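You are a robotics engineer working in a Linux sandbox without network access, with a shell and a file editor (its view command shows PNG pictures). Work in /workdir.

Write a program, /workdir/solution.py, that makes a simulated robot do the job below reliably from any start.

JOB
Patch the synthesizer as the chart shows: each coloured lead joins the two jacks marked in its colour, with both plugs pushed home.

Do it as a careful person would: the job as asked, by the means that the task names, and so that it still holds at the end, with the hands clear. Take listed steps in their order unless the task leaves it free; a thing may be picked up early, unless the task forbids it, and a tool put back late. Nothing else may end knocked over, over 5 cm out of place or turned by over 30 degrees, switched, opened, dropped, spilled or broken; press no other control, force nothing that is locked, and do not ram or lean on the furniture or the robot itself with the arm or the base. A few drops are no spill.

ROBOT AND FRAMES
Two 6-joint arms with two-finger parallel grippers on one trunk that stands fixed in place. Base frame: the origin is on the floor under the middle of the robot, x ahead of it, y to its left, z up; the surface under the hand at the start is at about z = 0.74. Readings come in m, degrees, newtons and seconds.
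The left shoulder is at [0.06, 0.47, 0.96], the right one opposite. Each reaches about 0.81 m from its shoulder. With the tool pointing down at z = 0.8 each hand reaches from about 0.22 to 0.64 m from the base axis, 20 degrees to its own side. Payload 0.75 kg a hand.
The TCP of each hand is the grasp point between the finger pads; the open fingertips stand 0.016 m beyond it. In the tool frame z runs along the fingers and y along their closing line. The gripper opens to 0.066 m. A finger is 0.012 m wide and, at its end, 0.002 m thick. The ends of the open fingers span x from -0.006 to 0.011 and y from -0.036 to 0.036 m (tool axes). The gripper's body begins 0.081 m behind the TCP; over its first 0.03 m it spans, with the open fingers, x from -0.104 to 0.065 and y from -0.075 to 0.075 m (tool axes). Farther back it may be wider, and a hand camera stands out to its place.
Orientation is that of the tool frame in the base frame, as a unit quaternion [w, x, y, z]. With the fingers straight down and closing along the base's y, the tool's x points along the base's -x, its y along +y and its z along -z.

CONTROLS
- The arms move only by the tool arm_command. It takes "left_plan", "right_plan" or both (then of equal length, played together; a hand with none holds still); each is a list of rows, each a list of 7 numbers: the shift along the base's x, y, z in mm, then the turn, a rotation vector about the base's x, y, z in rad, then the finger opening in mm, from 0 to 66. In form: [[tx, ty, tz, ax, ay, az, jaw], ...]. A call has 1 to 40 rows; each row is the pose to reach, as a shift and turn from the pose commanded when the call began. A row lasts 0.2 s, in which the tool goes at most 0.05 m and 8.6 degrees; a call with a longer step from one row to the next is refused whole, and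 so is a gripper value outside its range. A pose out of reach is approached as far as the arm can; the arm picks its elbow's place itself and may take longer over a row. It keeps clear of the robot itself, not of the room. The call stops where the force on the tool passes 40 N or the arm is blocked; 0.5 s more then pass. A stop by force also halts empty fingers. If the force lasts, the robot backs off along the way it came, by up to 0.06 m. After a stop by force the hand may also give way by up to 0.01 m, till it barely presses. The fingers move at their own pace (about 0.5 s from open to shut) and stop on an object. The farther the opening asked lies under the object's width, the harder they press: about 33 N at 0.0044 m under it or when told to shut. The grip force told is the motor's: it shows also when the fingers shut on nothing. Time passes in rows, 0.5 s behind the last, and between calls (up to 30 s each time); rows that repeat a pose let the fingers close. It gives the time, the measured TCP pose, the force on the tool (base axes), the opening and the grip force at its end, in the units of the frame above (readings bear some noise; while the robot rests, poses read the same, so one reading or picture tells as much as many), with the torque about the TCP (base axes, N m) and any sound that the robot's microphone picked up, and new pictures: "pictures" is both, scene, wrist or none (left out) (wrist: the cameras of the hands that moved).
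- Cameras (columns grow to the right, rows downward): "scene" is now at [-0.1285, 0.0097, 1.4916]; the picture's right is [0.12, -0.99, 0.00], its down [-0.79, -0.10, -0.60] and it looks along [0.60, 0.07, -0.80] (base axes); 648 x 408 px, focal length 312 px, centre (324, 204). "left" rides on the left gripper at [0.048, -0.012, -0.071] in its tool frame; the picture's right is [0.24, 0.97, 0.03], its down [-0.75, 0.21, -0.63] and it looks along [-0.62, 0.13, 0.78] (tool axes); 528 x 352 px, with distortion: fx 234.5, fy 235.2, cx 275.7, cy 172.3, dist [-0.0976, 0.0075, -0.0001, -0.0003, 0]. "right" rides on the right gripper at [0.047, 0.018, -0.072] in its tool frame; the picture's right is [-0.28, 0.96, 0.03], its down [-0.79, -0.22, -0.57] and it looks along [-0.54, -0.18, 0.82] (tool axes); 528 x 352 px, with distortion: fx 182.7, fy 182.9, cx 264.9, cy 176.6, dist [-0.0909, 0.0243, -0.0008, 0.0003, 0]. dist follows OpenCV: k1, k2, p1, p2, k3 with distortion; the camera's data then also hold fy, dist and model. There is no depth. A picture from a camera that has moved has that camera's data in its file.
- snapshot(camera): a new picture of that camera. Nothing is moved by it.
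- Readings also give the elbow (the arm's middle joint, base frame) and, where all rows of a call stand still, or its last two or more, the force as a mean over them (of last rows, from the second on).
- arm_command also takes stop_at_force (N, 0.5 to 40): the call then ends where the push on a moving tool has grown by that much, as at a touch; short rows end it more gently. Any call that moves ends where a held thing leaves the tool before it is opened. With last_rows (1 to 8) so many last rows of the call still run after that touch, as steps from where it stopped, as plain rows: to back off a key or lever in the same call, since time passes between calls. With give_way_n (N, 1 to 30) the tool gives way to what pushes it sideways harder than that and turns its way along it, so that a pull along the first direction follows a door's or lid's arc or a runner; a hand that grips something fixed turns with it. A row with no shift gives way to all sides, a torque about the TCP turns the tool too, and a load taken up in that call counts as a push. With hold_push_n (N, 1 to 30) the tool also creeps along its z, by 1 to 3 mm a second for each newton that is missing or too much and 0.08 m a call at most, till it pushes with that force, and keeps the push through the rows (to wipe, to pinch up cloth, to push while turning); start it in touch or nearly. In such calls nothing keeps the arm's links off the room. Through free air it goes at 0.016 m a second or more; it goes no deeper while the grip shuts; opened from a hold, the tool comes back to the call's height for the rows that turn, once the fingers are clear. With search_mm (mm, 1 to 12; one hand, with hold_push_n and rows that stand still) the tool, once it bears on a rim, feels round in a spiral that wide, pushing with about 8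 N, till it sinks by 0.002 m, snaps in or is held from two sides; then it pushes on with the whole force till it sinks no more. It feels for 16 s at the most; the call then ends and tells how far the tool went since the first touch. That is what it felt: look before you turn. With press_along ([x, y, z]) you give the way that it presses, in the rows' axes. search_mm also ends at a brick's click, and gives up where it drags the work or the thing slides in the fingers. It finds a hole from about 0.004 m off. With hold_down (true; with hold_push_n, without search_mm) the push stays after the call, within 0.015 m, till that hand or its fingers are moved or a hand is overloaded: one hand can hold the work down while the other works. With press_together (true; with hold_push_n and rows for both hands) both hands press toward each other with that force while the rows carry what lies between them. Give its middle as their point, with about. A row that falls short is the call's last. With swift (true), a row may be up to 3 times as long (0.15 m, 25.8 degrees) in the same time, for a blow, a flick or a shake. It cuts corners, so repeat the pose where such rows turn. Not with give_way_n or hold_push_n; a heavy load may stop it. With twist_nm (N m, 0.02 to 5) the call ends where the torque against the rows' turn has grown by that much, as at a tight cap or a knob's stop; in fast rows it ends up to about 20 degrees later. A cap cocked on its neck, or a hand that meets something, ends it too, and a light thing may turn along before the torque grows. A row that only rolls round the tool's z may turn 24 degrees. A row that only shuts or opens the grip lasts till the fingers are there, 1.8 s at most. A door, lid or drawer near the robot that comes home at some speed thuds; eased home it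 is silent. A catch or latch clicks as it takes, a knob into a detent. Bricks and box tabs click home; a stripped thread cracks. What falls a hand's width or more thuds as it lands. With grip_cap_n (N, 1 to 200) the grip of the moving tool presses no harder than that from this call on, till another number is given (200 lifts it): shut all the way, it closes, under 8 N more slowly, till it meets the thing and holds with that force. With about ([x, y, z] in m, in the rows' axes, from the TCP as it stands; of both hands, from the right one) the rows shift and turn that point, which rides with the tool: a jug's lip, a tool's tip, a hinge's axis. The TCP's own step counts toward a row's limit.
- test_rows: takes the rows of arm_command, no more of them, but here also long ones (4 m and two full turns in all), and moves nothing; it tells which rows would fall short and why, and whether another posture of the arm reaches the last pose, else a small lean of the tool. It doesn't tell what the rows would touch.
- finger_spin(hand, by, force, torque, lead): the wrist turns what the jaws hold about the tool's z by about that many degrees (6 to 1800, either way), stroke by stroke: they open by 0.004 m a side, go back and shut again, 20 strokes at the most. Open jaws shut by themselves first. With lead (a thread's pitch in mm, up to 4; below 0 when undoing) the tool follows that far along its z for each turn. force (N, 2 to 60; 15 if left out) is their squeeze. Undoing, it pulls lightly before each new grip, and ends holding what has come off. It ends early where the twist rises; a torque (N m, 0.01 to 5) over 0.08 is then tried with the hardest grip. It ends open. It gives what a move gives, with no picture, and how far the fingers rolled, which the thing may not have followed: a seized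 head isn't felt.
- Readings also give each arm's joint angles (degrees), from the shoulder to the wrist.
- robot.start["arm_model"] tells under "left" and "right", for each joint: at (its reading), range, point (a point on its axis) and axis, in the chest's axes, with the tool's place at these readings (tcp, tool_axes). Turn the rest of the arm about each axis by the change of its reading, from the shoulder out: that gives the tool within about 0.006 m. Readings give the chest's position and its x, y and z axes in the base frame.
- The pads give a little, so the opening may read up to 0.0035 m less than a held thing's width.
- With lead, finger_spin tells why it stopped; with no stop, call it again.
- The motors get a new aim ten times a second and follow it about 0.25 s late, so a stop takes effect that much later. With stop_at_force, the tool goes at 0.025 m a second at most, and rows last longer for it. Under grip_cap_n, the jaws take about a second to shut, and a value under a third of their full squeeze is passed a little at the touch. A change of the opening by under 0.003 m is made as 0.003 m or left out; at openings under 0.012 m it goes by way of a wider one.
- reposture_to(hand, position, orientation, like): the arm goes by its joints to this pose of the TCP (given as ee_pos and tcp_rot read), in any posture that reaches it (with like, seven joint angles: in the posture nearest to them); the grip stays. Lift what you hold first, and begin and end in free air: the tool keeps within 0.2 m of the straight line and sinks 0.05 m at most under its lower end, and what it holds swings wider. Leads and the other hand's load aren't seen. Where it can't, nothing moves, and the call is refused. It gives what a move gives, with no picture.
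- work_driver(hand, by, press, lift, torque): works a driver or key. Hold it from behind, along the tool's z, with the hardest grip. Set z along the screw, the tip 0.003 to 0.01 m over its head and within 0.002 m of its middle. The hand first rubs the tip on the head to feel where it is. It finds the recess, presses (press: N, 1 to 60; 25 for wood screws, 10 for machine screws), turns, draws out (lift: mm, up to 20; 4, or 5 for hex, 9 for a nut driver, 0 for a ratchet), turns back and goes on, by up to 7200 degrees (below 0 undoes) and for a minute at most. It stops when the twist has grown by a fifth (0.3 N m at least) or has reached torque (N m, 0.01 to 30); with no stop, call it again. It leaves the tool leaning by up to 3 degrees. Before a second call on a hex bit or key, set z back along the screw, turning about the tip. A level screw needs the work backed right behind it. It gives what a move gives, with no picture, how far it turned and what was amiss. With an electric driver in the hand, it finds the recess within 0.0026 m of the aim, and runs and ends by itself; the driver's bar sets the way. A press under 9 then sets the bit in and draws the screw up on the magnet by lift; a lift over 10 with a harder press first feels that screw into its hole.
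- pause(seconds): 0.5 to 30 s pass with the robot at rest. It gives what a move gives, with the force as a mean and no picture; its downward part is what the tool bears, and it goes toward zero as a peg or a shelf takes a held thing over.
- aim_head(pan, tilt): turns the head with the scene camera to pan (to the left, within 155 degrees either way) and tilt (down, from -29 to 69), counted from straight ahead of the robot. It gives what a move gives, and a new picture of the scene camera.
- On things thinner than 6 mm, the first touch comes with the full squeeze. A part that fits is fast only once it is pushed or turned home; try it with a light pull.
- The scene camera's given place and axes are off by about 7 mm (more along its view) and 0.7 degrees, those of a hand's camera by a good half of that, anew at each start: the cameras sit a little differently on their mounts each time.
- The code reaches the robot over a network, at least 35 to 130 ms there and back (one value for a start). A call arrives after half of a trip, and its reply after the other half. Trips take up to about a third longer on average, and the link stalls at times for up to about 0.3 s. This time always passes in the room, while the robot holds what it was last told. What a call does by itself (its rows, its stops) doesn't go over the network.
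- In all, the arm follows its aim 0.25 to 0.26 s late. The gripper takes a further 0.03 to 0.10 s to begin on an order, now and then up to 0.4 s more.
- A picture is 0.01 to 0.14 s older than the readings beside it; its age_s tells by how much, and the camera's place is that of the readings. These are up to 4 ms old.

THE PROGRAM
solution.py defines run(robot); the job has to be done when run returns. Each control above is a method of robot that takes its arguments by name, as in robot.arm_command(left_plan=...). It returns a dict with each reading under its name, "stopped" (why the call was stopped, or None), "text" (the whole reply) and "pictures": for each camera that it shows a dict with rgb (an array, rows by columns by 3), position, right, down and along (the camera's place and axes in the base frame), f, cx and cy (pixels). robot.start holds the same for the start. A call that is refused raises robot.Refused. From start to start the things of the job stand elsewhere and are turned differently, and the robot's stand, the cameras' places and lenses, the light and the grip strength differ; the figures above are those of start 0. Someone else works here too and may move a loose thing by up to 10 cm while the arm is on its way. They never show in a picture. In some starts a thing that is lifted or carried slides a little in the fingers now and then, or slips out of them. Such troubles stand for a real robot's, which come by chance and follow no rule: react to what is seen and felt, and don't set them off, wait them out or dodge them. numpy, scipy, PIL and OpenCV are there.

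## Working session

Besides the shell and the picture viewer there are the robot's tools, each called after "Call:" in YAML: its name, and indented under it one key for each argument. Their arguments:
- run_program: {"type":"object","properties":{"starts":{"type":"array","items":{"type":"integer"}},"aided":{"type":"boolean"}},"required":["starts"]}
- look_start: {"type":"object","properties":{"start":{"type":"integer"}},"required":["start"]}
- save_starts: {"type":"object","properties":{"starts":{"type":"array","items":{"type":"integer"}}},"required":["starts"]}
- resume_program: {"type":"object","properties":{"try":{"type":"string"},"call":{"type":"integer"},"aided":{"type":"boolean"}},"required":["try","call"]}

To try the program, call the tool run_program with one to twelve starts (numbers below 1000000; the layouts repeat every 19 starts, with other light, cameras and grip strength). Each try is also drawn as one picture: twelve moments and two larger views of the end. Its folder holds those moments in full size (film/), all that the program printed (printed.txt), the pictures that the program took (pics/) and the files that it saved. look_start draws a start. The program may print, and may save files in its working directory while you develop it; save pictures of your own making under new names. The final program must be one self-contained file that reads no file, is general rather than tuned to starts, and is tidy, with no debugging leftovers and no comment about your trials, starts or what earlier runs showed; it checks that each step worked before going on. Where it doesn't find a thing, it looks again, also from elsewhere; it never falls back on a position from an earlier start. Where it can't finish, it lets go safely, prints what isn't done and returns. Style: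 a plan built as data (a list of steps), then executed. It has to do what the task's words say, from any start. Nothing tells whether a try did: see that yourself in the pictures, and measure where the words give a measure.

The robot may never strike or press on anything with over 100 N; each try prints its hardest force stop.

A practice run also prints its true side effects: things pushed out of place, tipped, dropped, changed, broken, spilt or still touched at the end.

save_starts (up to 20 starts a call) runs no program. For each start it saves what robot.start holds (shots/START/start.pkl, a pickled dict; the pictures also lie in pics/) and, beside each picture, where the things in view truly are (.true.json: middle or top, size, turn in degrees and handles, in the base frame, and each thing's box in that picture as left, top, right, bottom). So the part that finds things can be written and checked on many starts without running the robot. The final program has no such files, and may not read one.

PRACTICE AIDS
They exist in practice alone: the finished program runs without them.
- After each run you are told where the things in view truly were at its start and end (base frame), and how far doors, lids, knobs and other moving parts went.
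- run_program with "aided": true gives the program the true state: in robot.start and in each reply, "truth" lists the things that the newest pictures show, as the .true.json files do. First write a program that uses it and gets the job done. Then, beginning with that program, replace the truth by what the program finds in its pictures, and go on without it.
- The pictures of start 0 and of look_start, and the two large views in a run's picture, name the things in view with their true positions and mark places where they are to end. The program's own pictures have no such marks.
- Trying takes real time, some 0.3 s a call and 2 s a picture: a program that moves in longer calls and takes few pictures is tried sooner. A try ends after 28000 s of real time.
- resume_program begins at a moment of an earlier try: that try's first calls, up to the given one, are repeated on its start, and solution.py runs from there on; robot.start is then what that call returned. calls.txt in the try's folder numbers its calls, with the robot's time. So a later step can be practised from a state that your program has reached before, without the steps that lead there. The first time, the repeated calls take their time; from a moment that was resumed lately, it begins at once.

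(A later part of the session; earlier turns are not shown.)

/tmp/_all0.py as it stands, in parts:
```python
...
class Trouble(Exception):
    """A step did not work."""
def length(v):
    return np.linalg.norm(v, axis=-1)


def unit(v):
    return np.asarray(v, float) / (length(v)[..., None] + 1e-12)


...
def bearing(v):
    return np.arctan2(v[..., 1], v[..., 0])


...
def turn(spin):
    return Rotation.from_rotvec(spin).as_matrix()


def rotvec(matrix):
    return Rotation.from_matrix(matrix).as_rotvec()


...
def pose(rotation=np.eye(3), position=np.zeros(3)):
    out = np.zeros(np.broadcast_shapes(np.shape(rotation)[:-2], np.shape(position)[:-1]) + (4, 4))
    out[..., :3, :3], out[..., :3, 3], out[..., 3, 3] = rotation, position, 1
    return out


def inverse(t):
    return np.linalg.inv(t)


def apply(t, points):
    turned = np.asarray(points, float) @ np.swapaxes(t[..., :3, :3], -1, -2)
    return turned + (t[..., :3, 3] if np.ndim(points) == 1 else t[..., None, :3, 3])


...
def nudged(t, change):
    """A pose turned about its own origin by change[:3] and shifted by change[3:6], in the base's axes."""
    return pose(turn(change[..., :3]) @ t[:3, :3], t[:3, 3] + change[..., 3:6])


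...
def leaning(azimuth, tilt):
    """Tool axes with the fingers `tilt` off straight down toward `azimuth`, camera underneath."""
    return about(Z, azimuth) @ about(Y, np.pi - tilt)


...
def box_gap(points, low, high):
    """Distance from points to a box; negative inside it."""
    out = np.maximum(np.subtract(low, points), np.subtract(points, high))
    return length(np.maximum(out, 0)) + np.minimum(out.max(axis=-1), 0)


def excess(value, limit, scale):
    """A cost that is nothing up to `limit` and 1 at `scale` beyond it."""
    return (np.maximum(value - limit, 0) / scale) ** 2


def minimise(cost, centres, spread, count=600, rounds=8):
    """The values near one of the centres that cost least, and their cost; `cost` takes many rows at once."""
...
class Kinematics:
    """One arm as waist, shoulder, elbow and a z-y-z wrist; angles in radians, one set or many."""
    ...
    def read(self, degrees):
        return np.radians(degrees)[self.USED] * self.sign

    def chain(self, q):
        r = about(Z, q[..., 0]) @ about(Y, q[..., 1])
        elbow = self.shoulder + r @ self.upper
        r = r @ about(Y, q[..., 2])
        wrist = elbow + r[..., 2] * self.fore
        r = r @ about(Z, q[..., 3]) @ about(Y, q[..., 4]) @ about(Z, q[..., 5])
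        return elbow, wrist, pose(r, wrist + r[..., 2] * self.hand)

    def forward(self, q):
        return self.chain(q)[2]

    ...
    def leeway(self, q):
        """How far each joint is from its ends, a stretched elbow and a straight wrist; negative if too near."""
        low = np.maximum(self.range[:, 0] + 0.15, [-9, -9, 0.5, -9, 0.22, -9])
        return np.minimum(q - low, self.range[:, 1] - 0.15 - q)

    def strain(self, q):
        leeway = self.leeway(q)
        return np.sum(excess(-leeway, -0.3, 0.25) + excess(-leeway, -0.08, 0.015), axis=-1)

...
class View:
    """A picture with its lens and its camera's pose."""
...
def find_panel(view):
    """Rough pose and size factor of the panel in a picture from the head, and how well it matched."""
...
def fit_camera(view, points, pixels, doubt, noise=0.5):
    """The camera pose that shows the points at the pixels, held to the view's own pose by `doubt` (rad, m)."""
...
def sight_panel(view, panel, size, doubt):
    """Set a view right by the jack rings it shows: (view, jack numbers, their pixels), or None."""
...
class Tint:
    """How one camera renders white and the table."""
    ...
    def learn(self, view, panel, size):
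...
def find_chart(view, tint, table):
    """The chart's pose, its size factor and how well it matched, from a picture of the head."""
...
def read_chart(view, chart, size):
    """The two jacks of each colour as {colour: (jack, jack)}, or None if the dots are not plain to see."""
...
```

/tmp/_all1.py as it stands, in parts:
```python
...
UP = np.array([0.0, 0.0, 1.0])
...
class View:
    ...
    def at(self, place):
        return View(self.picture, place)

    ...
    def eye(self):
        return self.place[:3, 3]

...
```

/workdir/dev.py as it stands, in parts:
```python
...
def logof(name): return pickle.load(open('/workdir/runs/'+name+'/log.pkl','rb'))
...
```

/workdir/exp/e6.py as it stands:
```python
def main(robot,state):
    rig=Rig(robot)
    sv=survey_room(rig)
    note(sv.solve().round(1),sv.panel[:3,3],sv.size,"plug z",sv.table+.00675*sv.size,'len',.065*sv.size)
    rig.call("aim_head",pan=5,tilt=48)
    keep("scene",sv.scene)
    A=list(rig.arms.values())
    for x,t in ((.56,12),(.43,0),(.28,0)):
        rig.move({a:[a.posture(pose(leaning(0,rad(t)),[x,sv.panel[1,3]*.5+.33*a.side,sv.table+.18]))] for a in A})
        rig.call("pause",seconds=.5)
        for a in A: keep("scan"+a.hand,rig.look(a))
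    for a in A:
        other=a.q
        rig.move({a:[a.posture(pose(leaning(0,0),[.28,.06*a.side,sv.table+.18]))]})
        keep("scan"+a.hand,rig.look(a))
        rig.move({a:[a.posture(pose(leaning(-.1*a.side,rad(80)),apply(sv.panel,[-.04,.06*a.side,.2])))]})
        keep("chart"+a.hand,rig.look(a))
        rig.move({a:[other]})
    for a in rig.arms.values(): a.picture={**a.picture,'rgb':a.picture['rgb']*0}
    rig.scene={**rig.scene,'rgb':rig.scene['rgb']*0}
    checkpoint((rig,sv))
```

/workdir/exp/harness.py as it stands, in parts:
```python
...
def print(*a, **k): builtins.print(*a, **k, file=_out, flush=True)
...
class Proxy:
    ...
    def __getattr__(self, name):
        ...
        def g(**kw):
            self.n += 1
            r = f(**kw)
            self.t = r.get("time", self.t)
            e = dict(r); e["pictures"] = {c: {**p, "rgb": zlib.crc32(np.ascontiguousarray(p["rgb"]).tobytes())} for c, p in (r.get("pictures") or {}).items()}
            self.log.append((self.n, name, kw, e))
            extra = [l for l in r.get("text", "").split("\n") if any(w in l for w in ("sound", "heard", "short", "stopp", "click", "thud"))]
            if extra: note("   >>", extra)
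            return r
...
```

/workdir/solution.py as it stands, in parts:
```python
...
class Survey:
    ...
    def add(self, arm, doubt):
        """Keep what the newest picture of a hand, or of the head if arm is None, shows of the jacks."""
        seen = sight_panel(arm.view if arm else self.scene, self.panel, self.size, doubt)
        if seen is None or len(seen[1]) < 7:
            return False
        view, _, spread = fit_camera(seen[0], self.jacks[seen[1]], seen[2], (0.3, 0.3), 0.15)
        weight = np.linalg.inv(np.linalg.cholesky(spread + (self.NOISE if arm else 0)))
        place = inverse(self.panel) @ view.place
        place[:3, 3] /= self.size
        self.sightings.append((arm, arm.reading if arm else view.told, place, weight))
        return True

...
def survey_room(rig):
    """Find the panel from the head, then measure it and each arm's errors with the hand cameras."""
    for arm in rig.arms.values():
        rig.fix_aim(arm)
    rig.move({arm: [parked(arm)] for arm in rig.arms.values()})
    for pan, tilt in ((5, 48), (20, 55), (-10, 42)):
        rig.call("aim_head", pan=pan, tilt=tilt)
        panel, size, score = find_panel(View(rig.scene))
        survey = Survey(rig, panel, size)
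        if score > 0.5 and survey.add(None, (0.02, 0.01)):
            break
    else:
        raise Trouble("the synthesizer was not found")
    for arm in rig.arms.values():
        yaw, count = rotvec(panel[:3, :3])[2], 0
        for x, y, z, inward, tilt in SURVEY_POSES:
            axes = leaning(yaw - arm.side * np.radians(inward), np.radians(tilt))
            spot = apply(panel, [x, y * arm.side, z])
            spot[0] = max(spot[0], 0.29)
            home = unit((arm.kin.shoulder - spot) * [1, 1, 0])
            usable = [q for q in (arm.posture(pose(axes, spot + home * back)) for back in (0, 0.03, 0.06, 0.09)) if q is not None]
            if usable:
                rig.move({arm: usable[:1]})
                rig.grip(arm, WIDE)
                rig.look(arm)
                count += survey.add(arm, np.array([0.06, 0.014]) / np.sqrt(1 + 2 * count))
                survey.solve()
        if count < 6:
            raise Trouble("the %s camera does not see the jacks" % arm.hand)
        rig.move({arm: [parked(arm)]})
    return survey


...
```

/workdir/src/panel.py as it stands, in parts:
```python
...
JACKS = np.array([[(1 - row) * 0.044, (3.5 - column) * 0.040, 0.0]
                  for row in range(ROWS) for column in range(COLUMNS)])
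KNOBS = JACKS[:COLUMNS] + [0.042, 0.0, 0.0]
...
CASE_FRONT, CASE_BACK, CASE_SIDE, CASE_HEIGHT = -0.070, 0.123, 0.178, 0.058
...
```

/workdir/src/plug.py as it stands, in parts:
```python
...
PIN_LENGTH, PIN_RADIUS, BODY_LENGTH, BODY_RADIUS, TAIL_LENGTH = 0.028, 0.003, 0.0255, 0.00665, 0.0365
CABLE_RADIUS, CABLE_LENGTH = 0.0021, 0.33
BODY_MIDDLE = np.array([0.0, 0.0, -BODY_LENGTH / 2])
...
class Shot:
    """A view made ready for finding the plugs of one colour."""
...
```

View /workdir/v/a.png

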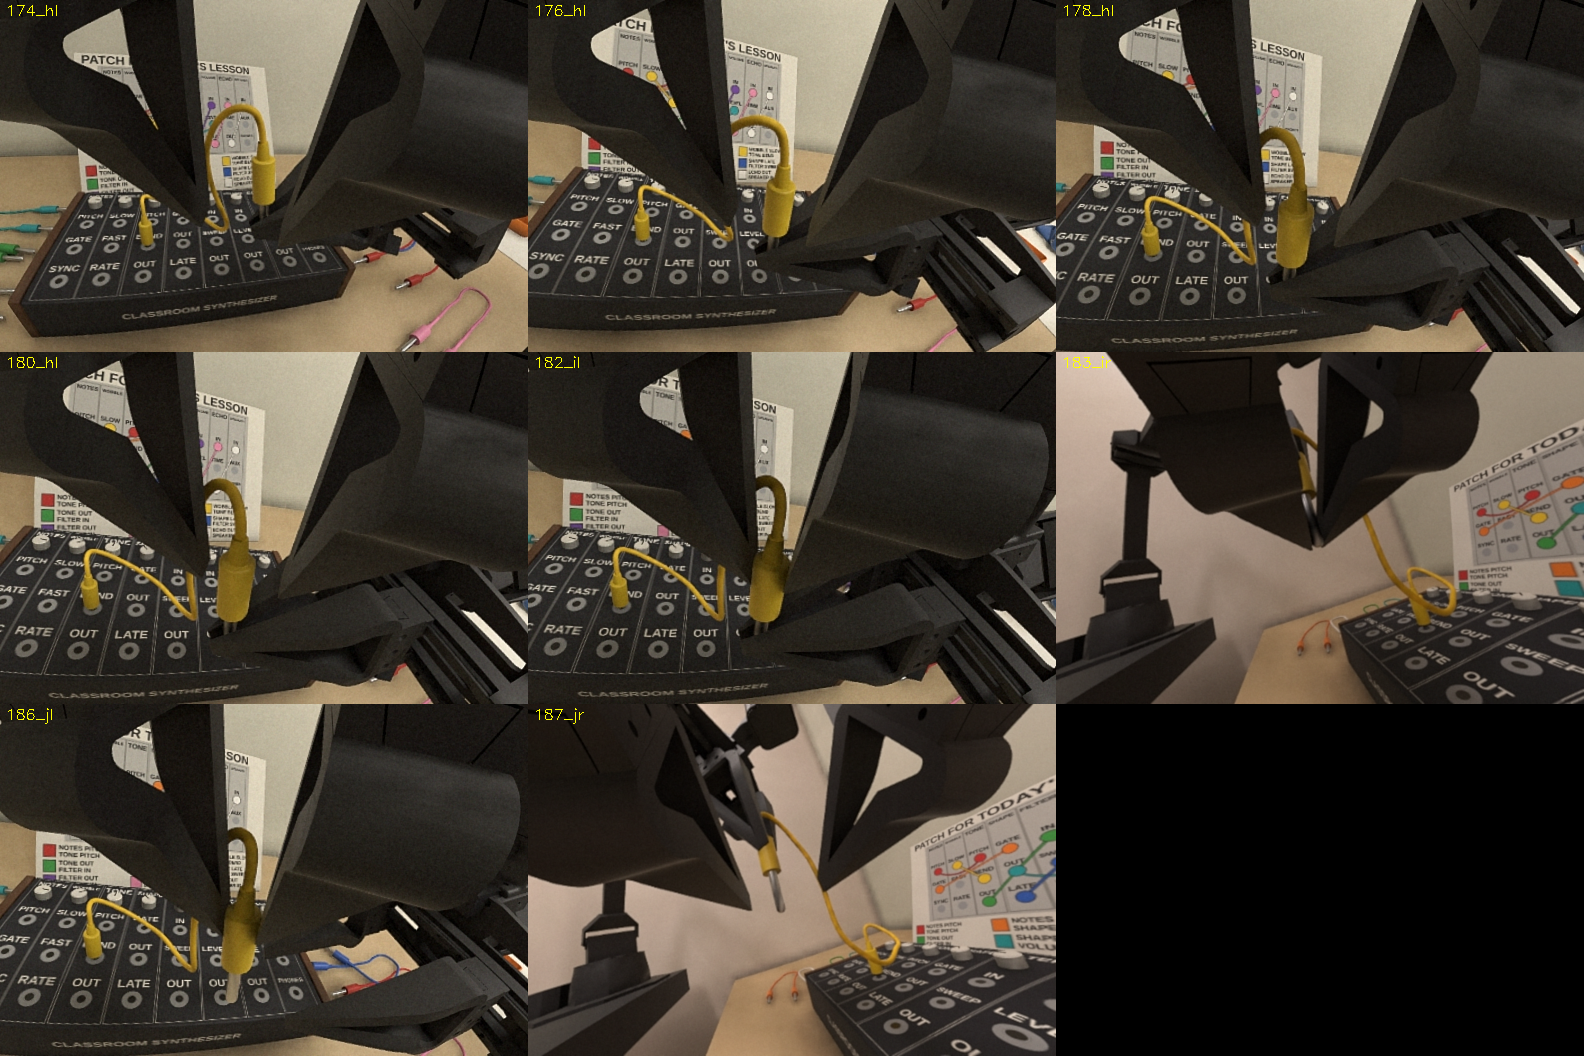

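```bash
cd /workdir && cat > src/arm.py <<'E'


# ---------------------------------------------------------------------------------------------- the arms

STIFFNESS = np.array([45.0, 215.0, 220.0, 55.0, 88.0, 15.0])     # N m per rad that a joint lags its aim
STICTION = np.radians([0.31, 0.53, 0.39, 0.09, 0.07, 0.27])       # lag at which a joint begins to move
SAG = np.array([0.0, 0.64, 0.62, 0.73, 0.78, 0.0])               # share of the arm's weight that makes it sag
WIDE = 66.0


class Arm:
    """One arm: where it truly is, what it holds, and the aims that bring its soft, sticky joints to a place."""

    def __init__(self, hand, start):
        self.hand, self.side = hand, 1 if hand == "left" else -1
        self.kin = Kinematics(start["arm_model"][hand], pose(np.array(start["chest axes"]).T, start["chest position"]))
        self.offset, self.way, self.lag_error = np.zeros(6), np.zeros(6), np.zeros((2, 6))
        self.jaw, self.tint = WIDE, Tint()
        self.hold, self.held = None, None    # the kind of hold on a plug, and that plug's pose in the tool's frame
        self.picture = start["pictures"][hand]
        self.update(start)
        self.told_mount = self.mount = inverse(self.kin.forward(self.reading)) @ View(self.picture).told
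        self.guess_aim()

    def update(self, reply):
        joints = self.kin.read(reply[self.hand + "_joint angles"])
        tool = self.kin.forward(joints)
        axes, pivots = self.kin.axes(joints)
        slope = np.cross(axes, tool[:3, 3] - pivots).T
        self.reading = joints + np.linalg.pinv(slope, 0.05) @ (reply[self.hand + "_ee_pos"] - tool[:3, 3])
        self.opening = reply[self.hand + "_opening"]

    def guess_aim(self):
        self.aim, self.aim_known = self.kin.forward(self.reading), False

    @property
    def q(self):
        return self.reading + self.offset

    @property
    def tool(self):
        return self.kin.forward(self.q)

    @property
    def view(self):
        return View(self.picture, self.tool @ self.mount)

    def lag(self, q, way):
        """How far the aim has to lie beyond q for joints that arrive there going this way (-1, 0, 1)."""
        learnt = (self.lag_error[0] * (1 - way) + self.lag_error[1] * (1 + way)) / 2
        return -SAG * self.kin.weight(q) / STIFFNESS + way * STICTION + learnt

    def straight(self, *tools):
        """Joint angles along straight lines through tool poses."""
        path = [self.q]
        for tool in tools:
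            first = self.kin.forward(path[-1])
            change = np.r_[rotvec(tool[:3, :3] @ first[:3, :3].T), tool[:3, 3] - first[:3, 3]]
            count = 1 + int(max(length(change[:3]) / 0.1, length(change[3:]) / 0.015))
            path.extend(self.kin.solve(nudged(first, np.outer(np.arange(1, count + 1) / count, change))))
        if self.kin.leeway(np.array(path[1:])).min() < -0.1 or np.abs(np.diff(path, axis=0)).max() > 1.0:
            raise Trouble("the %s arm cannot go straight there" % self.hand)
        return path[1:]

    def rows(self, path, jaw, loads):
        """Rows of arm_command for joint angles and added joint torques, and the aim that they end at."""
        rows, last, aim = [], self.q, self.aim
        for q, load in zip(path, loads):
            moving = np.abs(q - last) > 0.0012
            self.way = np.where(moving, np.sign(q - last), self.way if rows else 0.0)
            last = np.where(moving, q, last)
            aim = self.kin.forward(q - self.offset + self.lag(q, self.way) + load / STIFFNESS)
            change = np.r_[(aim[:3, 3] - self.aim[:3, 3]) * 1000, rotvec(aim[:3, :3] @ self.aim[:3, :3].T), jaw]
            rows.append([float(value) for value in change])
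        return rows, aim

    def learn_lag(self, goal):
        """After a free move, take up what the joints that moved fell short by."""
        short = goal - self.q
        for joint in np.nonzero((self.way != 0) & (np.abs(short) < 0.025))[0]:
            self.lag_error[int(self.way[joint] > 0), joint] += 0.08 * short[joint]
        self.lag_error = np.clip(self.lag_error, -0.015, 0.015)


class Rig:
    """Both arms and the head, with what is known of the room."""

    def __init__(self, robot):
        self.robot, self.reply = robot, robot.start
        self.arms = [Arm(hand, robot.start) for hand in ("left", "right")]
        self.head_picture, self.head_error, self.head_tint = robot.start["pictures"]["scene"], pose(), Tint()
        self.room, self.snapped = None, False

    def call(self, control, **arguments):
        try:
            self.reply = getattr(self.robot, control)(**arguments)
        except self.robot.Refused as refusal:
            raise Trouble("%s was refused: %s" % (control, refusal))
        for arm in self.arms:
            arm.update(self.reply)
        self.snapped |= "snap" in self.reply["text"].partition("heard:")[2].partition("\n")[0]
        return self.reply

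    def other(self, arm):
        return self.arms[arm is self.arms[0]]

    @property
    def scene(self):
        view = View(self.head_picture)
        return view.at(view.told @ self.head_error)

    def look_round(self):
        self.head_picture = self.robot.snapshot(camera="scene")["pictures"]["scene"]
        return self.scene

    def look(self, arm):
        arm.picture = self.robot.snapshot(camera=arm.hand)["pictures"][arm.hand]
        return arm.view

    def shot(self, arm, colour):
        return Shot(self.look(arm), arm.tint, colour, self.room.size)

    def fix_aim(self, arm):
        """In free air: give the arm an aim in absolute terms, so that it is known exactly."""
        if not arm.aim_known:
            aim = arm.kin.forward(arm.reading + arm.lag(arm.q, np.zeros(6)))
            self.call("reposture_to", hand=arm.hand, position=aim[:3, 3].tolist(),
                      orientation=np.roll(Rotation.from_matrix(aim[:3, :3]).as_quat(), 1).tolist(),
                      like=list(self.reply[arm.hand + "_joint angles"]))
            arm.aim, arm.aim_known = aim, True

    def command(self, plans):
        if self.call("arm_command", **{arm.hand + "_plan": rows for arm, rows in plans.items()})["stopped"]:
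            for arm in plans:
                arm.guess_aim()
            raise Trouble("a move was stopped: %s" % self.reply["stopped"])

    def play(self, paths, loads=0.0):
        """Send one joint set a row to each of the given arms."""
        count = max(len(path) for path in paths.values())
        for first in range(0, count, 40):
            part, plans, aims = slice(first, first + 40), {}, {}
            for arm, path in paths.items():
                plans[arm], aims[arm] = arm.rows(path[part], arm.jaw, np.broadcast_to(loads, (count, 6))[part])
            self.command(plans)
            for arm in paths:
                arm.aim = aims[arm]

    def move(self, paths, speed=0.2, free=True):
        """Take arms along equally many joint waypoints, easing in and out; `speed` is the top speed in m/s."""
        corners = np.array([np.vstack([arm.q, path]) for arm, path in paths.items()]).swapaxes(0, 1)
        dense = np.vstack([corners[:1]] + [np.linspace(a, b, 2 + int(np.abs(b - a).max() / 0.1))[1:]
                                           for a, b in zip(corners, corners[1:])]).swapaxes(0, 1)
        steps = np.diff([arm.kin.forward(joints) for arm, joints in zip(paths, dense)], axis=1)
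        spin = min(0.6, 0.15 + 4 * speed)
        clock = np.r_[0, np.cumsum(1e-6 + np.max([length(steps[..., :3, 3]) / speed,
                                                  length(length(steps[..., :3, :3])) / np.sqrt(2) / spin,
                                                  np.abs(np.diff(dense, axis=1)).max(axis=2) / (1.3 * spin)], axis=(0, 1)))]
        count = int(np.ceil(clock[-1] / 0.2)) + 2
        pace = np.minimum(1, np.minimum(np.arange(1, count + 1) / 2, np.arange(count, 0, -1) / 3 - 0.2))
        times = np.cumsum(pace) / pace.sum() * clock[-1]
        self.play({arm: np.column_stack([np.interp(times, clock, joint) for joint in joints.T])
                   for arm, joints in zip(paths, dense)})
        for arm, path in paths.items():
            if free and arm.aim_known:
                arm.learn_lag(path[-1])

    def go(self, arm, *tools, speed=0.06, free=True):
        self.move({arm: arm.straight(*tools)}, speed, free)

    def reach(self, arm, tool, within=0.001):
        """Go straight to a pose in free air, and mend what the joints' friction leaves."""
        for _ in range(3):
            self.go(arm, tool, speed=0.05)
            miss = length(arm.tool[:3, 3] - tool[:3, 3])
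            if miss < within:
                return
            if miss > 0.005:
                arm.guess_aim()
                self.fix_aim(arm)

    def grip(self, arm, jaw):
        arm.jaw = float(jaw)
        self.command({arm: [[0.0] * 6 + [arm.jaw]]})
E
cat > src/room.py <<'E'


# ---------------------------------------------------------------------------------------------- keeping clear

def finger_balls():
    """Balls that fill a shut finger: x, y, z, radius."""
    balls = []
    for back in (0.001, 0.005, 0.011, 0.019, 0.03, 0.044, 0.06):
        radius = 0.001 + 0.125 * back
        for x in np.linspace(-0.002 - 0.535 * back + radius, 0.008 + 0.293 * back - radius, 3):
            balls.append((x, 0.25 * back, 0.016 - back, radius))
    return np.array(balls)


FINGER = finger_balls()
ROUGH_FINGER = np.array([(3, 2, 8, 8), (0, 7, -12, 16), (-4, 14, -45, 28)]) / 1000
HAND = np.array([(49, 0, -72, 22), (30, 0, -95, 20), (-45, 0, -108, 24), (-82, 0, -107, 29), (0, 0, -135, 35),
                 (0, 0, -170, 32)] + [(0, y, -100, 27) for y in (-54, -18, 18, 54)]) / 1000
PLUG_BALLS = np.array([(0, 0, -19, 6.6), (0, 0, -6, 6.6), (0, 0, 11, 3), (0, 0, 25, 3)]) / 1000
PLATFORM_EDGE, PLATFORM_TOP, WALLS = 0.20, 0.835, 0.66
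CABLE_BEND, ARCH_HEIGHT = 0.022, 0.065


def arm_balls(arm, q, jaw, finger):
    """Centres, radii and wished clearances of balls that fill an arm from the elbow on."""
    elbow, wrist, tool = arm.kin.chain(q)
    finger, hand = finger + [0, jaw / 2000, 0, 0], HAND.copy()
    hand[:2, 1] = arm.mount[1, 3]
    local = np.vstack([finger, finger * [1, -1, 1, 1], hand])
    forearm = wrist[:, None] + np.linspace(0, 0.8, 5)[:, None] * (elbow - wrist)[:, None]
    wished = np.clip(0.0025 - 0.11 * local[:, 2], 0.001, 0.015)
    return np.hstack([apply(tool, local[:, :3]), forearm]), np.r_[local[:, 3], [0.038] * 5], np.r_[wished, [0.015] * 5]


def hanging(plug, size):
    """Points along a lead that hangs from a plug; the last two are the other plug's front face and tip."""
    tail = -plug[..., :3, 2]
    along = np.r_[0.02, 0.045, 0.07, 0.1, 0.14, 0.18, 0.22, 0.26, CABLE_LENGTH + np.cumsum([0, TAIL_LENGTH, PIN_LENGTH])]
    first = np.arccos(np.clip(-tail[..., 2:], -1, 1))
    angle = 4 * np.arctan(np.tan(first / 4) * np.exp(-along * size / CABLE_BEND))
    out = 2 * CABLE_BEND * (np.sin(first / 2) - np.sin(angle / 2))
    drop = along * size - 2 * CABLE_BEND * (np.cos(angle / 2) - np.cos(first / 2))
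    return (apply(plug, -UP * TAIL_LENGTH * size)[..., None, :]
            + out[..., None] * unit(tail * LEVEL)[..., None, :] - drop[..., None] * UP)


def slack(plug, mate, size):
    """How much cable is to spare between the two plugs of a lead."""
    chord = apply(mate, -UP * TAIL_LENGTH * size) - apply(plug, -UP * TAIL_LENGTH * size)
    bends = sum(1 - np.sqrt(0.501 - 0.5 * dot(unit(chord), axis)) for axis in (plug[..., :3, 2], -mate[..., :3, 2]))
    return CABLE_LENGTH * size - length(chord) - 2 * CABLE_BEND * bends


def least_share(points, radii, wished, others, other_radii, other_wished):
    """The least clearance between two sets of balls, as a share of the wished one."""
    squares = dot(points, points)[..., None] + dot(others, others)[:, None] - 2 * points @ others.swapaxes(1, 2)
    return ((np.sqrt(np.abs(squares)) - np.add.outer(radii, other_radii)) / np.add.outer(wished, other_wished)).min(axis=(1, 2))


def nearness(share):
    """The cost of a clearance that is this share of the wished one."""
    return 4 * np.clip(1 - share, 0, 1) ** 2 + 25 * np.log1p(np.maximum(0.3 - share, 0))


class Room:
    """The synthesizer with the plugs in it, the chart and the table."""

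    def __init__(self, panel, size):
        self.panel, self.size = panel, size
        self.chart, self.chart_size = None, 1.0
        self.seated = {}    # jack: colour
        self.anchor = None  # the jack that already holds the lead at hand

    @property
    def table(self):
        return self.panel[2, 3] - CASE_HEIGHT * self.size

    @property
    def jacks(self):
        return apply(self.panel, JACKS * self.size)

    def home(self, jack, forward=0.0):
        """The pose of a plug that is pushed home."""
        return pose(leaning(forward, 0), self.jacks[jack])

    def from_plugs(self, points):
        """Level distance from points to the nearest seated plug."""
        if not self.seated:
            return np.ones(points.shape[:-1])
        places, points = self.jacks[list(self.seated), :2], points[..., :2]
        return np.sqrt(np.abs(dot(points, points) + (dot(places, places) - 2 * points @ places.T).min(axis=-1)))

    def gap(self, points):
        """Distance from points to the nearest hard thing but the table."""
        local = apply(inverse(self.panel), points) / self.size
        case = box_gap(local, [CASE_FRONT, -CASE_SIDE, -1], [CASE_BACK, CASE_SIDE, 0])
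        knobs = box_gap(local, KNOBS[-1] - [0.01, 0.01, 1], KNOBS[0] + [0.01, 0.01, 0.02])
        plugs = box_gap(np.stack([self.from_plugs(points) / self.size, local[..., 2]], -1), -1, [BODY_RADIUS, 0.03])
        chart = box_gap(apply(inverse(self.chart), points) / self.chart_size, [0, -CHART_SIDE, -0.1], [CHART_HEIGHT, CHART_SIDE, 0])
        platform = box_gap(points[..., ::2], -1, [PLATFORM_EDGE, PLATFORM_TOP])
        return np.min([self.size * np.min([case, knobs, plugs], axis=0), chart, platform, WALLS - np.abs(points[..., 1])], axis=0)

    def arch_gap(self, points):
        """Distance from points to the space that the cables of the seated plugs may fill."""
        return np.maximum(self.from_plugs(points) - 0.04, points[..., 2] - self.panel[2, 3] - ARCH_HEIGHT * self.size)

    def shows_table(self, eye, points, panel_too):
        """Which points on the table are not hidden from an eye by the chart (or the synthesizer)."""
        def crossing(plane, size):
            start, ends = apply(inverse(plane), eye), apply(inverse(plane), points)
            return (start + (ends - start) * start[2] / (start[2] - ends[..., 2:]))[..., :2] / size

        clear = box_gap(crossing(self.chart, self.chart_size), [0, -CHART_SIDE], [CHART_HEIGHT, CHART_SIDE]) > 0.003
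        case = box_gap(crossing(self.panel, self.size), [CASE_FRONT - 0.03, -CASE_SIDE], [CASE_BACK, CASE_SIDE]) < 0
        return clear & ~(case & panel_too)


def crowding(rig, postures, jaws=None, wary=0.0, seating=False):
    """How near postures {arm: rows of joint angles} bring the arms and the lead to things; other arms stay as they are.

    With `wary` (m) that much more room is wished. With `seating`, held plugs may touch the synthesizer.
    """
    room, cost, shapes, plugs = rig.room, 0.0, {}, {}
    for arm in rig.arms:
        q = np.atleast_2d(postures.get(arm, arm.q))
        jaw = (jaws or {}).get(arm, max(arm.jaw, arm.opening * 1000))
        points, radii, wished = arm_balls(arm, q, jaw, ROUGH_FINGER if wary else FINGER)
        if arm.hold:
            plugs[arm] = arm.kin.forward(q) @ arm.held
        if arm.hold and wary and not seating:
            points = np.hstack([points, apply(plugs[arm], PLUG_BALLS[:, :3] * room.size)])
            radii, wished = np.r_[radii, PLUG_BALLS[:, 3]], np.r_[wished, 0 * PLUG_BALLS[:, 3]]
        shapes[arm] = points, radii, wished + 0.001 + wary / 2
        if arm in postures:
            gaps = np.minimum(room.gap(points), points[..., 2] - room.table) - radii
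            cost = cost + arm.kin.strain(q) + nearness((gaps / (wished + wary * (not seating))).min(axis=1))
            bulk = slice(0 if wary and not seating else -len(HAND) - 5, None)
            cost = cost + excess((radii - room.arch_gap(points))[:, bulk].max(axis=1), -wary / 2, 0.025)
    if np.min(length(shapes[rig.arms[0]][0][:, 0] - shapes[rig.arms[1]][0][:, 0])) < 0.45:
        cost = cost + nearness(least_share(*shapes[rig.arms[0]], *shapes[rig.arms[1]]))
    ends = list(plugs.values()) + ([] if room.anchor is None else [room.home(room.anchor)])
    if len(ends) > 1:
        return cost + excess(-slack(ends[0], ends[1], room.size), -0.025, 0.02)
    for arm, plug in plugs.items():
        lead = hanging(plug, room.size)
        lead[..., 2] = np.maximum(lead[..., 2], room.table)
        gaps = np.minimum(room.gap(lead), room.arch_gap(lead)).min(axis=1)
        cost = cost + (arm in postures) * np.log1p(excess(-gaps, -0.02 - wary / 2, 0.012))
        cost = cost + 0.3 * nearness(least_share(lead[:, :8], [CABLE_RADIUS] * 8, [0.008] * 8, *shapes[rig.other(arm)]))
    return cost


def travel(rig, goals, speed=0.2):
    """Take arms to joint angles {arm: angles} together, on a curve that keeps clear of things."""
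    arms, share = list(goals), np.linspace(0, 1, 19)[1:, None]
    bows = np.hstack([3 * share * (1 - share) ** 2, 3 * share ** 2 * (1 - share)])

    def curves(values):
        bulges = values.reshape(-1, len(arms), 2, 6)
        return {arm: arm.q + share * (goals[arm] - arm.q) + bows @ bulges[:, i] for i, arm in enumerate(arms)}

    def along(values, wary=0.02):
        return crowding(rig, {arm: q.reshape(-1, 6) for arm, q in curves(values).items()}, wary=wary).reshape(len(values), -1)

    values = np.zeros(12 * len(arms))
    costs = along(values[None])[0]
    if np.any(costs > 1 + np.maximum(costs[0] * (1 - 4 * share[:, 0] ** 2), costs[-1] * (1 - 4 * (1 - share[:, 0]) ** 2))):
        values = minimise(lambda v: along(v).mean(axis=1) + 0.25 * dot(v, v), values, [0.3] * len(values), 150, 7)[0]
        if along(values[None], 0.0).max() > 20 + crowding(rig, {arm: arm.q for arm in arms})[0]:
            raise Trouble("there is no clear way for the %s arm" % arms[0].hand)
    rig.move({arm: q[0] for arm, q in curves(values[None]).items()}, speed)


def parked(arm):
    return arm.kin.solve(pose(leaning(-0.2 * arm.side, 0.35), [0.37, 0.42 * arm.side, 1.12]))
E
python - <<'E'
p='/workdir/src/plug.py';s=open(p).read()
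s=s.replace("CABLE_RADIUS, CABLE_LENGTH = 0.0021, 0.33","CABLE_RADIUS, CABLE_LENGTH = 0.0021, 0.305")
open(p,'w').write(s)
E
cat > src/calib.py <<'E'


# ---------------------------------------------------------------------------------------------- surveying

class Survey:
    """Finds the panel's place and size, with the errors of the joints and the cameras, from sightings of the jacks."""
    SPREAD = np.r_[0.05, 0.02, 0.02, 0.02, 0.05,
                   np.tile(np.r_[0.02, 0.007, 0.01, 0.04, 0.04, 0.04, [0.006] * 3, 0.003, 0.003, 0.008], 2),
                   [0.01] * 3, 0.006, 0.006, 0.015]
    PART = {"left": slice(5, 17), "right": slice(17, 29), "scene": slice(29, 35)}
    NOISE = np.diag(np.repeat([0.0016, 0.0006], 3) ** 2)

    def __init__(self, rig):
        self.rig, self.rough = rig, (rig.room.panel, rig.room.size)
        self.values, self.sightings = np.zeros(len(self.SPREAD)), []

    def add(self, arm, doubt):
        """Keep what the newest picture of a hand, or of the head if arm is None, shows of the jacks."""
        room = self.rig.room
        seen = sight_panel(arm.view if arm else self.rig.scene, room.panel, room.size, doubt)
        if seen is None or len(seen[1]) < 7:
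            return False
        (arm.tint if arm else self.rig.head_tint).learn(seen[0], room.panel, room.size)
        view, _, spread = fit_camera(seen[0], room.jacks[seen[1]], seen[2], (0.3, 0.3), 0.15)
        weight = np.linalg.inv(np.linalg.cholesky(spread + (self.NOISE if arm else 0)))
        place = inverse(room.panel) @ view.place
        place[:3, 3] /= room.size
        self.sightings.append((arm, arm.reading if arm else view.told, place, weight))
        return True

    def placed(self, values):
        return nudged(self.rough[0], np.r_[0, 0, values[:4]]), self.rough[1] * (1 + values[4])

    def misfits(self, values):
        panel, size = self.placed(values)
        out = []
        for arm, reading, place, weight in self.sightings:
            error = values[self.PART[arm.hand if arm else "scene"]]
            model = arm.kin.forward(reading + error[:6]) @ arm.told_mount if arm else reading
            model = model @ pose(turn(error[-6:-3]), error[-3:])
            seen = panel @ pose(place[:3, :3], place[:3, 3] * size)
            out.append(weight @ np.r_[cv2.Rodrigues(seen[:3, :3] @ model[:3, :3].T)[0][:, 0], seen[:3, 3] - model[:3, 3]])
        return np.array(out)

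    def solve(self):
        """Set the rig by all sightings so far; gives how badly each of them fits."""
        for tolerance in (100, 15, 6, 6):
            misfit = self.misfits(self.values)
            trust = 1 / (1 + (length(misfit)[:, None] / tolerance) ** 2)
            slope = np.array([((self.misfits(self.values + step) - misfit) * trust).ravel() / 0.02
                              for step in np.diag(self.SPREAD) * 0.02]).T
            self.values = self.values - self.SPREAD * np.linalg.solve(
                slope.T @ slope + np.eye(len(self.values)), slope.T @ (misfit * trust).ravel() + self.values / self.SPREAD)
        self.rig.room.panel, self.rig.room.size = self.placed(self.values)
        for arm in self.rig.arms:
            error = self.values[self.PART[arm.hand]]
            arm.offset, arm.mount = error[:6], arm.told_mount @ pose(turn(error[6:9]), error[9:])
        error = self.values[self.PART["scene"]]
        self.rig.head_error = pose(turn(error[:3]), error[3:])
        return length(self.misfits(self.values))


# Tool poses for viewing the panel: ahead of, beside and above its middle, heading inward and tilt (degrees).
SURVEY_POSES = [(-0.09, 0.20, 0.17, 60, 15), (-0.10, 0.10, 0.12, 30, 10), (-0.12, 0.10, 0.11, -25, 25),
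                (-0.06, 0.07, 0.13, -10, 55), (-0.05, 0.00, 0.12, 15, 45), (-0.04, 0.10, 0.11, 45, 20),
                (-0.02, 0.15, 0.13, 85, 45), (0.00, 0.20, 0.12, 110, 15), (-0.06, 0.17, 0.14, 75, -20),
                (-0.10, 0.12, 0.16, 0, -25), (-0.15, 0.22, 0.10, 45, 10)]
HEAD_AIMS = [(5, 48), (15, 40), (-8, 42), (20, 55)]


def survey_room(rig):
    """Find the panel from the head, then measure it and each arm's errors with the hand cameras."""
    for arm in rig.arms:
        rig.fix_aim(arm)
    rig.move({arm: [parked(arm)] for arm in rig.arms})
    for pan, tilt in HEAD_AIMS:
        rig.head_picture = rig.call("aim_head", pan=pan, tilt=tilt)["pictures"]["scene"]
        panel, size, score = find_panel(rig.scene)
        rig.room = Room(panel, size)
        survey = Survey(rig)
        if score > 0.5 and survey.add(None, (0.02, 0.01)):
            break
    else:
        raise Trouble("the synthesizer was not found")
    for arm in rig.arms:
        count = 0
        for x, y, z, inward, tilt in SURVEY_POSES:
            axes = leaning(bearing(panel[:3, 0]) - arm.side * np.radians(inward), np.radians(tilt))
            spot = apply(panel, [x, y * arm.side, z])
            spot[0] = max(spot[0], PLATFORM_EDGE + 0.09)
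            postures = arm.kin.solve(pose(axes, spot + np.outer([0, 0.03, 0.06, 0.09], unit((arm.kin.shoulder - spot) * LEVEL))))
            for q in postures[arm.kin.leeway(postures).min(axis=1) > 0][:1]:
                rig.move({arm: [q]})
                rig.grip(arm, WIDE)
                rig.look(arm)
                count += survey.add(arm, np.array([0.06, 0.014]) / np.sqrt(1 + 2 * count))
                survey.solve()
        rig.move({arm: [parked(arm)]})
        if count < 6:
            raise Trouble("the %s camera does not see the jacks" % arm.hand)


def study_chart(rig):
    """Find the chart and read it: {colour: (jack, jack)}. Two pictures from the head have to agree."""
    room, readings = rig.room, []
    for pan, tilt in HEAD_AIMS[1::-1] + HEAD_AIMS[::-1]:
        rig.head_picture = rig.call("aim_head", pan=pan, tilt=tilt)["pictures"]["scene"]
        room.chart, room.chart_size, score = find_chart(rig.scene, rig.head_tint, room.table)
        pairs = score > 0.45 and read_chart(rig.scene, room.chart, room.chart_size)
        if pairs and pairs in readings:
            return pairs
        readings.append(pairs)
    raise Trouble("the chart could not be read")
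E
sed -n 1,20p runs/018_start0/calls.txt | cut -c1-200; python - <<'E'
import sys; sys.path.insert(0,'/workdir')
from dev import *
L=logof('018_start0')
for n,name,kw,r in L:
    if 'heard' in r.get('text',''): print(r['text'][-500:], list(r)); break
for n,name,kw,r in L:
    if name=='snapshot': print(r); break
E
```

```text
1 0.8 s reposture_to
2 1.6 s reposture_to
3 5.2 s arm_command
4 6.4 s aim_head
5 10.1 s arm_command
6 10.9 s arm_command
7 11.0 s snapshot
8 13.4 s arm_command
9 14.2 s arm_command
10 14.3 s snapshot
11 17.4 s arm_command
12 18.2 s arm_command
13 18.3 s snapshot
14 20.4 s arm_command
15 21.2 s arm_command
16 21.4 s snapshot
17 23.4 s arm_command
18 24.2 s arm_command
19 24.4 s snapshot
20 27.7 s arm_command
rot: [0.386, -0.425, 0.783, 0.239]
right_force: [-8.4, -9.2, 3.3]
right_moment: [-0.04, 0.08, 0.08]
right_opening: 0.0656
right_grip_force: 0.1
right_joint angles: [47.8, 56.3, 0.0, 52.8, 30.7, 20.2, -33.4]
right_elbow: [0.25, -0.261, 1.077]
left joints allow a turn about the tool's z of: [160.0, -180.0]
chest position: [-0.0, -0.0002, 0.9599]
chest axes: [[1.0, 0.0, 0.0003], [0.0, 1.0, 0.0001], [-0.0003, -0.0001, 1.0]]
head pan, tilt: [5.1, 48.1]
heard: snap
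stops so far: 1, the hardest at 52 N ['stopped', 'text', 'time', 'left_ee_pos', 'left_tcp_rot', 'left_force', 'left_moment', 'left_opening', 'left_grip_force', 'left_joint angles', 'left_elbow', 'right_ee_pos', 'right_tcp_rot', 'right_force', 'right_moment', 'right_opening', 'right_grip_force', 'right_joint angles', 'right_elbow', "left joints allow a turn about the tool's z of", 'chest position', 'chest axes', 'head pan, tilt', 'heard', 'stops so far', 'pictures']
{'stopped': None, 'text': 'taken', 'taken': '', 'pictures': {'left': {'position': array([0.4946, 0.2126, 0.8705]), 'right': array([ 0.3846,  0.9111, -0.1489]), 'down': array([ 0.458 , -0.0483,  0.8876]), 'along': array([ 0.8015, -0.4095, -0.4357]), 'f': 234.5, 'cx': 275.7, 'cy': 172.3, 'fy': 235.2, 'dist': array([-0.0976,  0.0075, -0.0001, -0.0003,  0.    ]), 'model': 'radial', 'age_s': 0.033, 'rgb': 3435487522}}}
```

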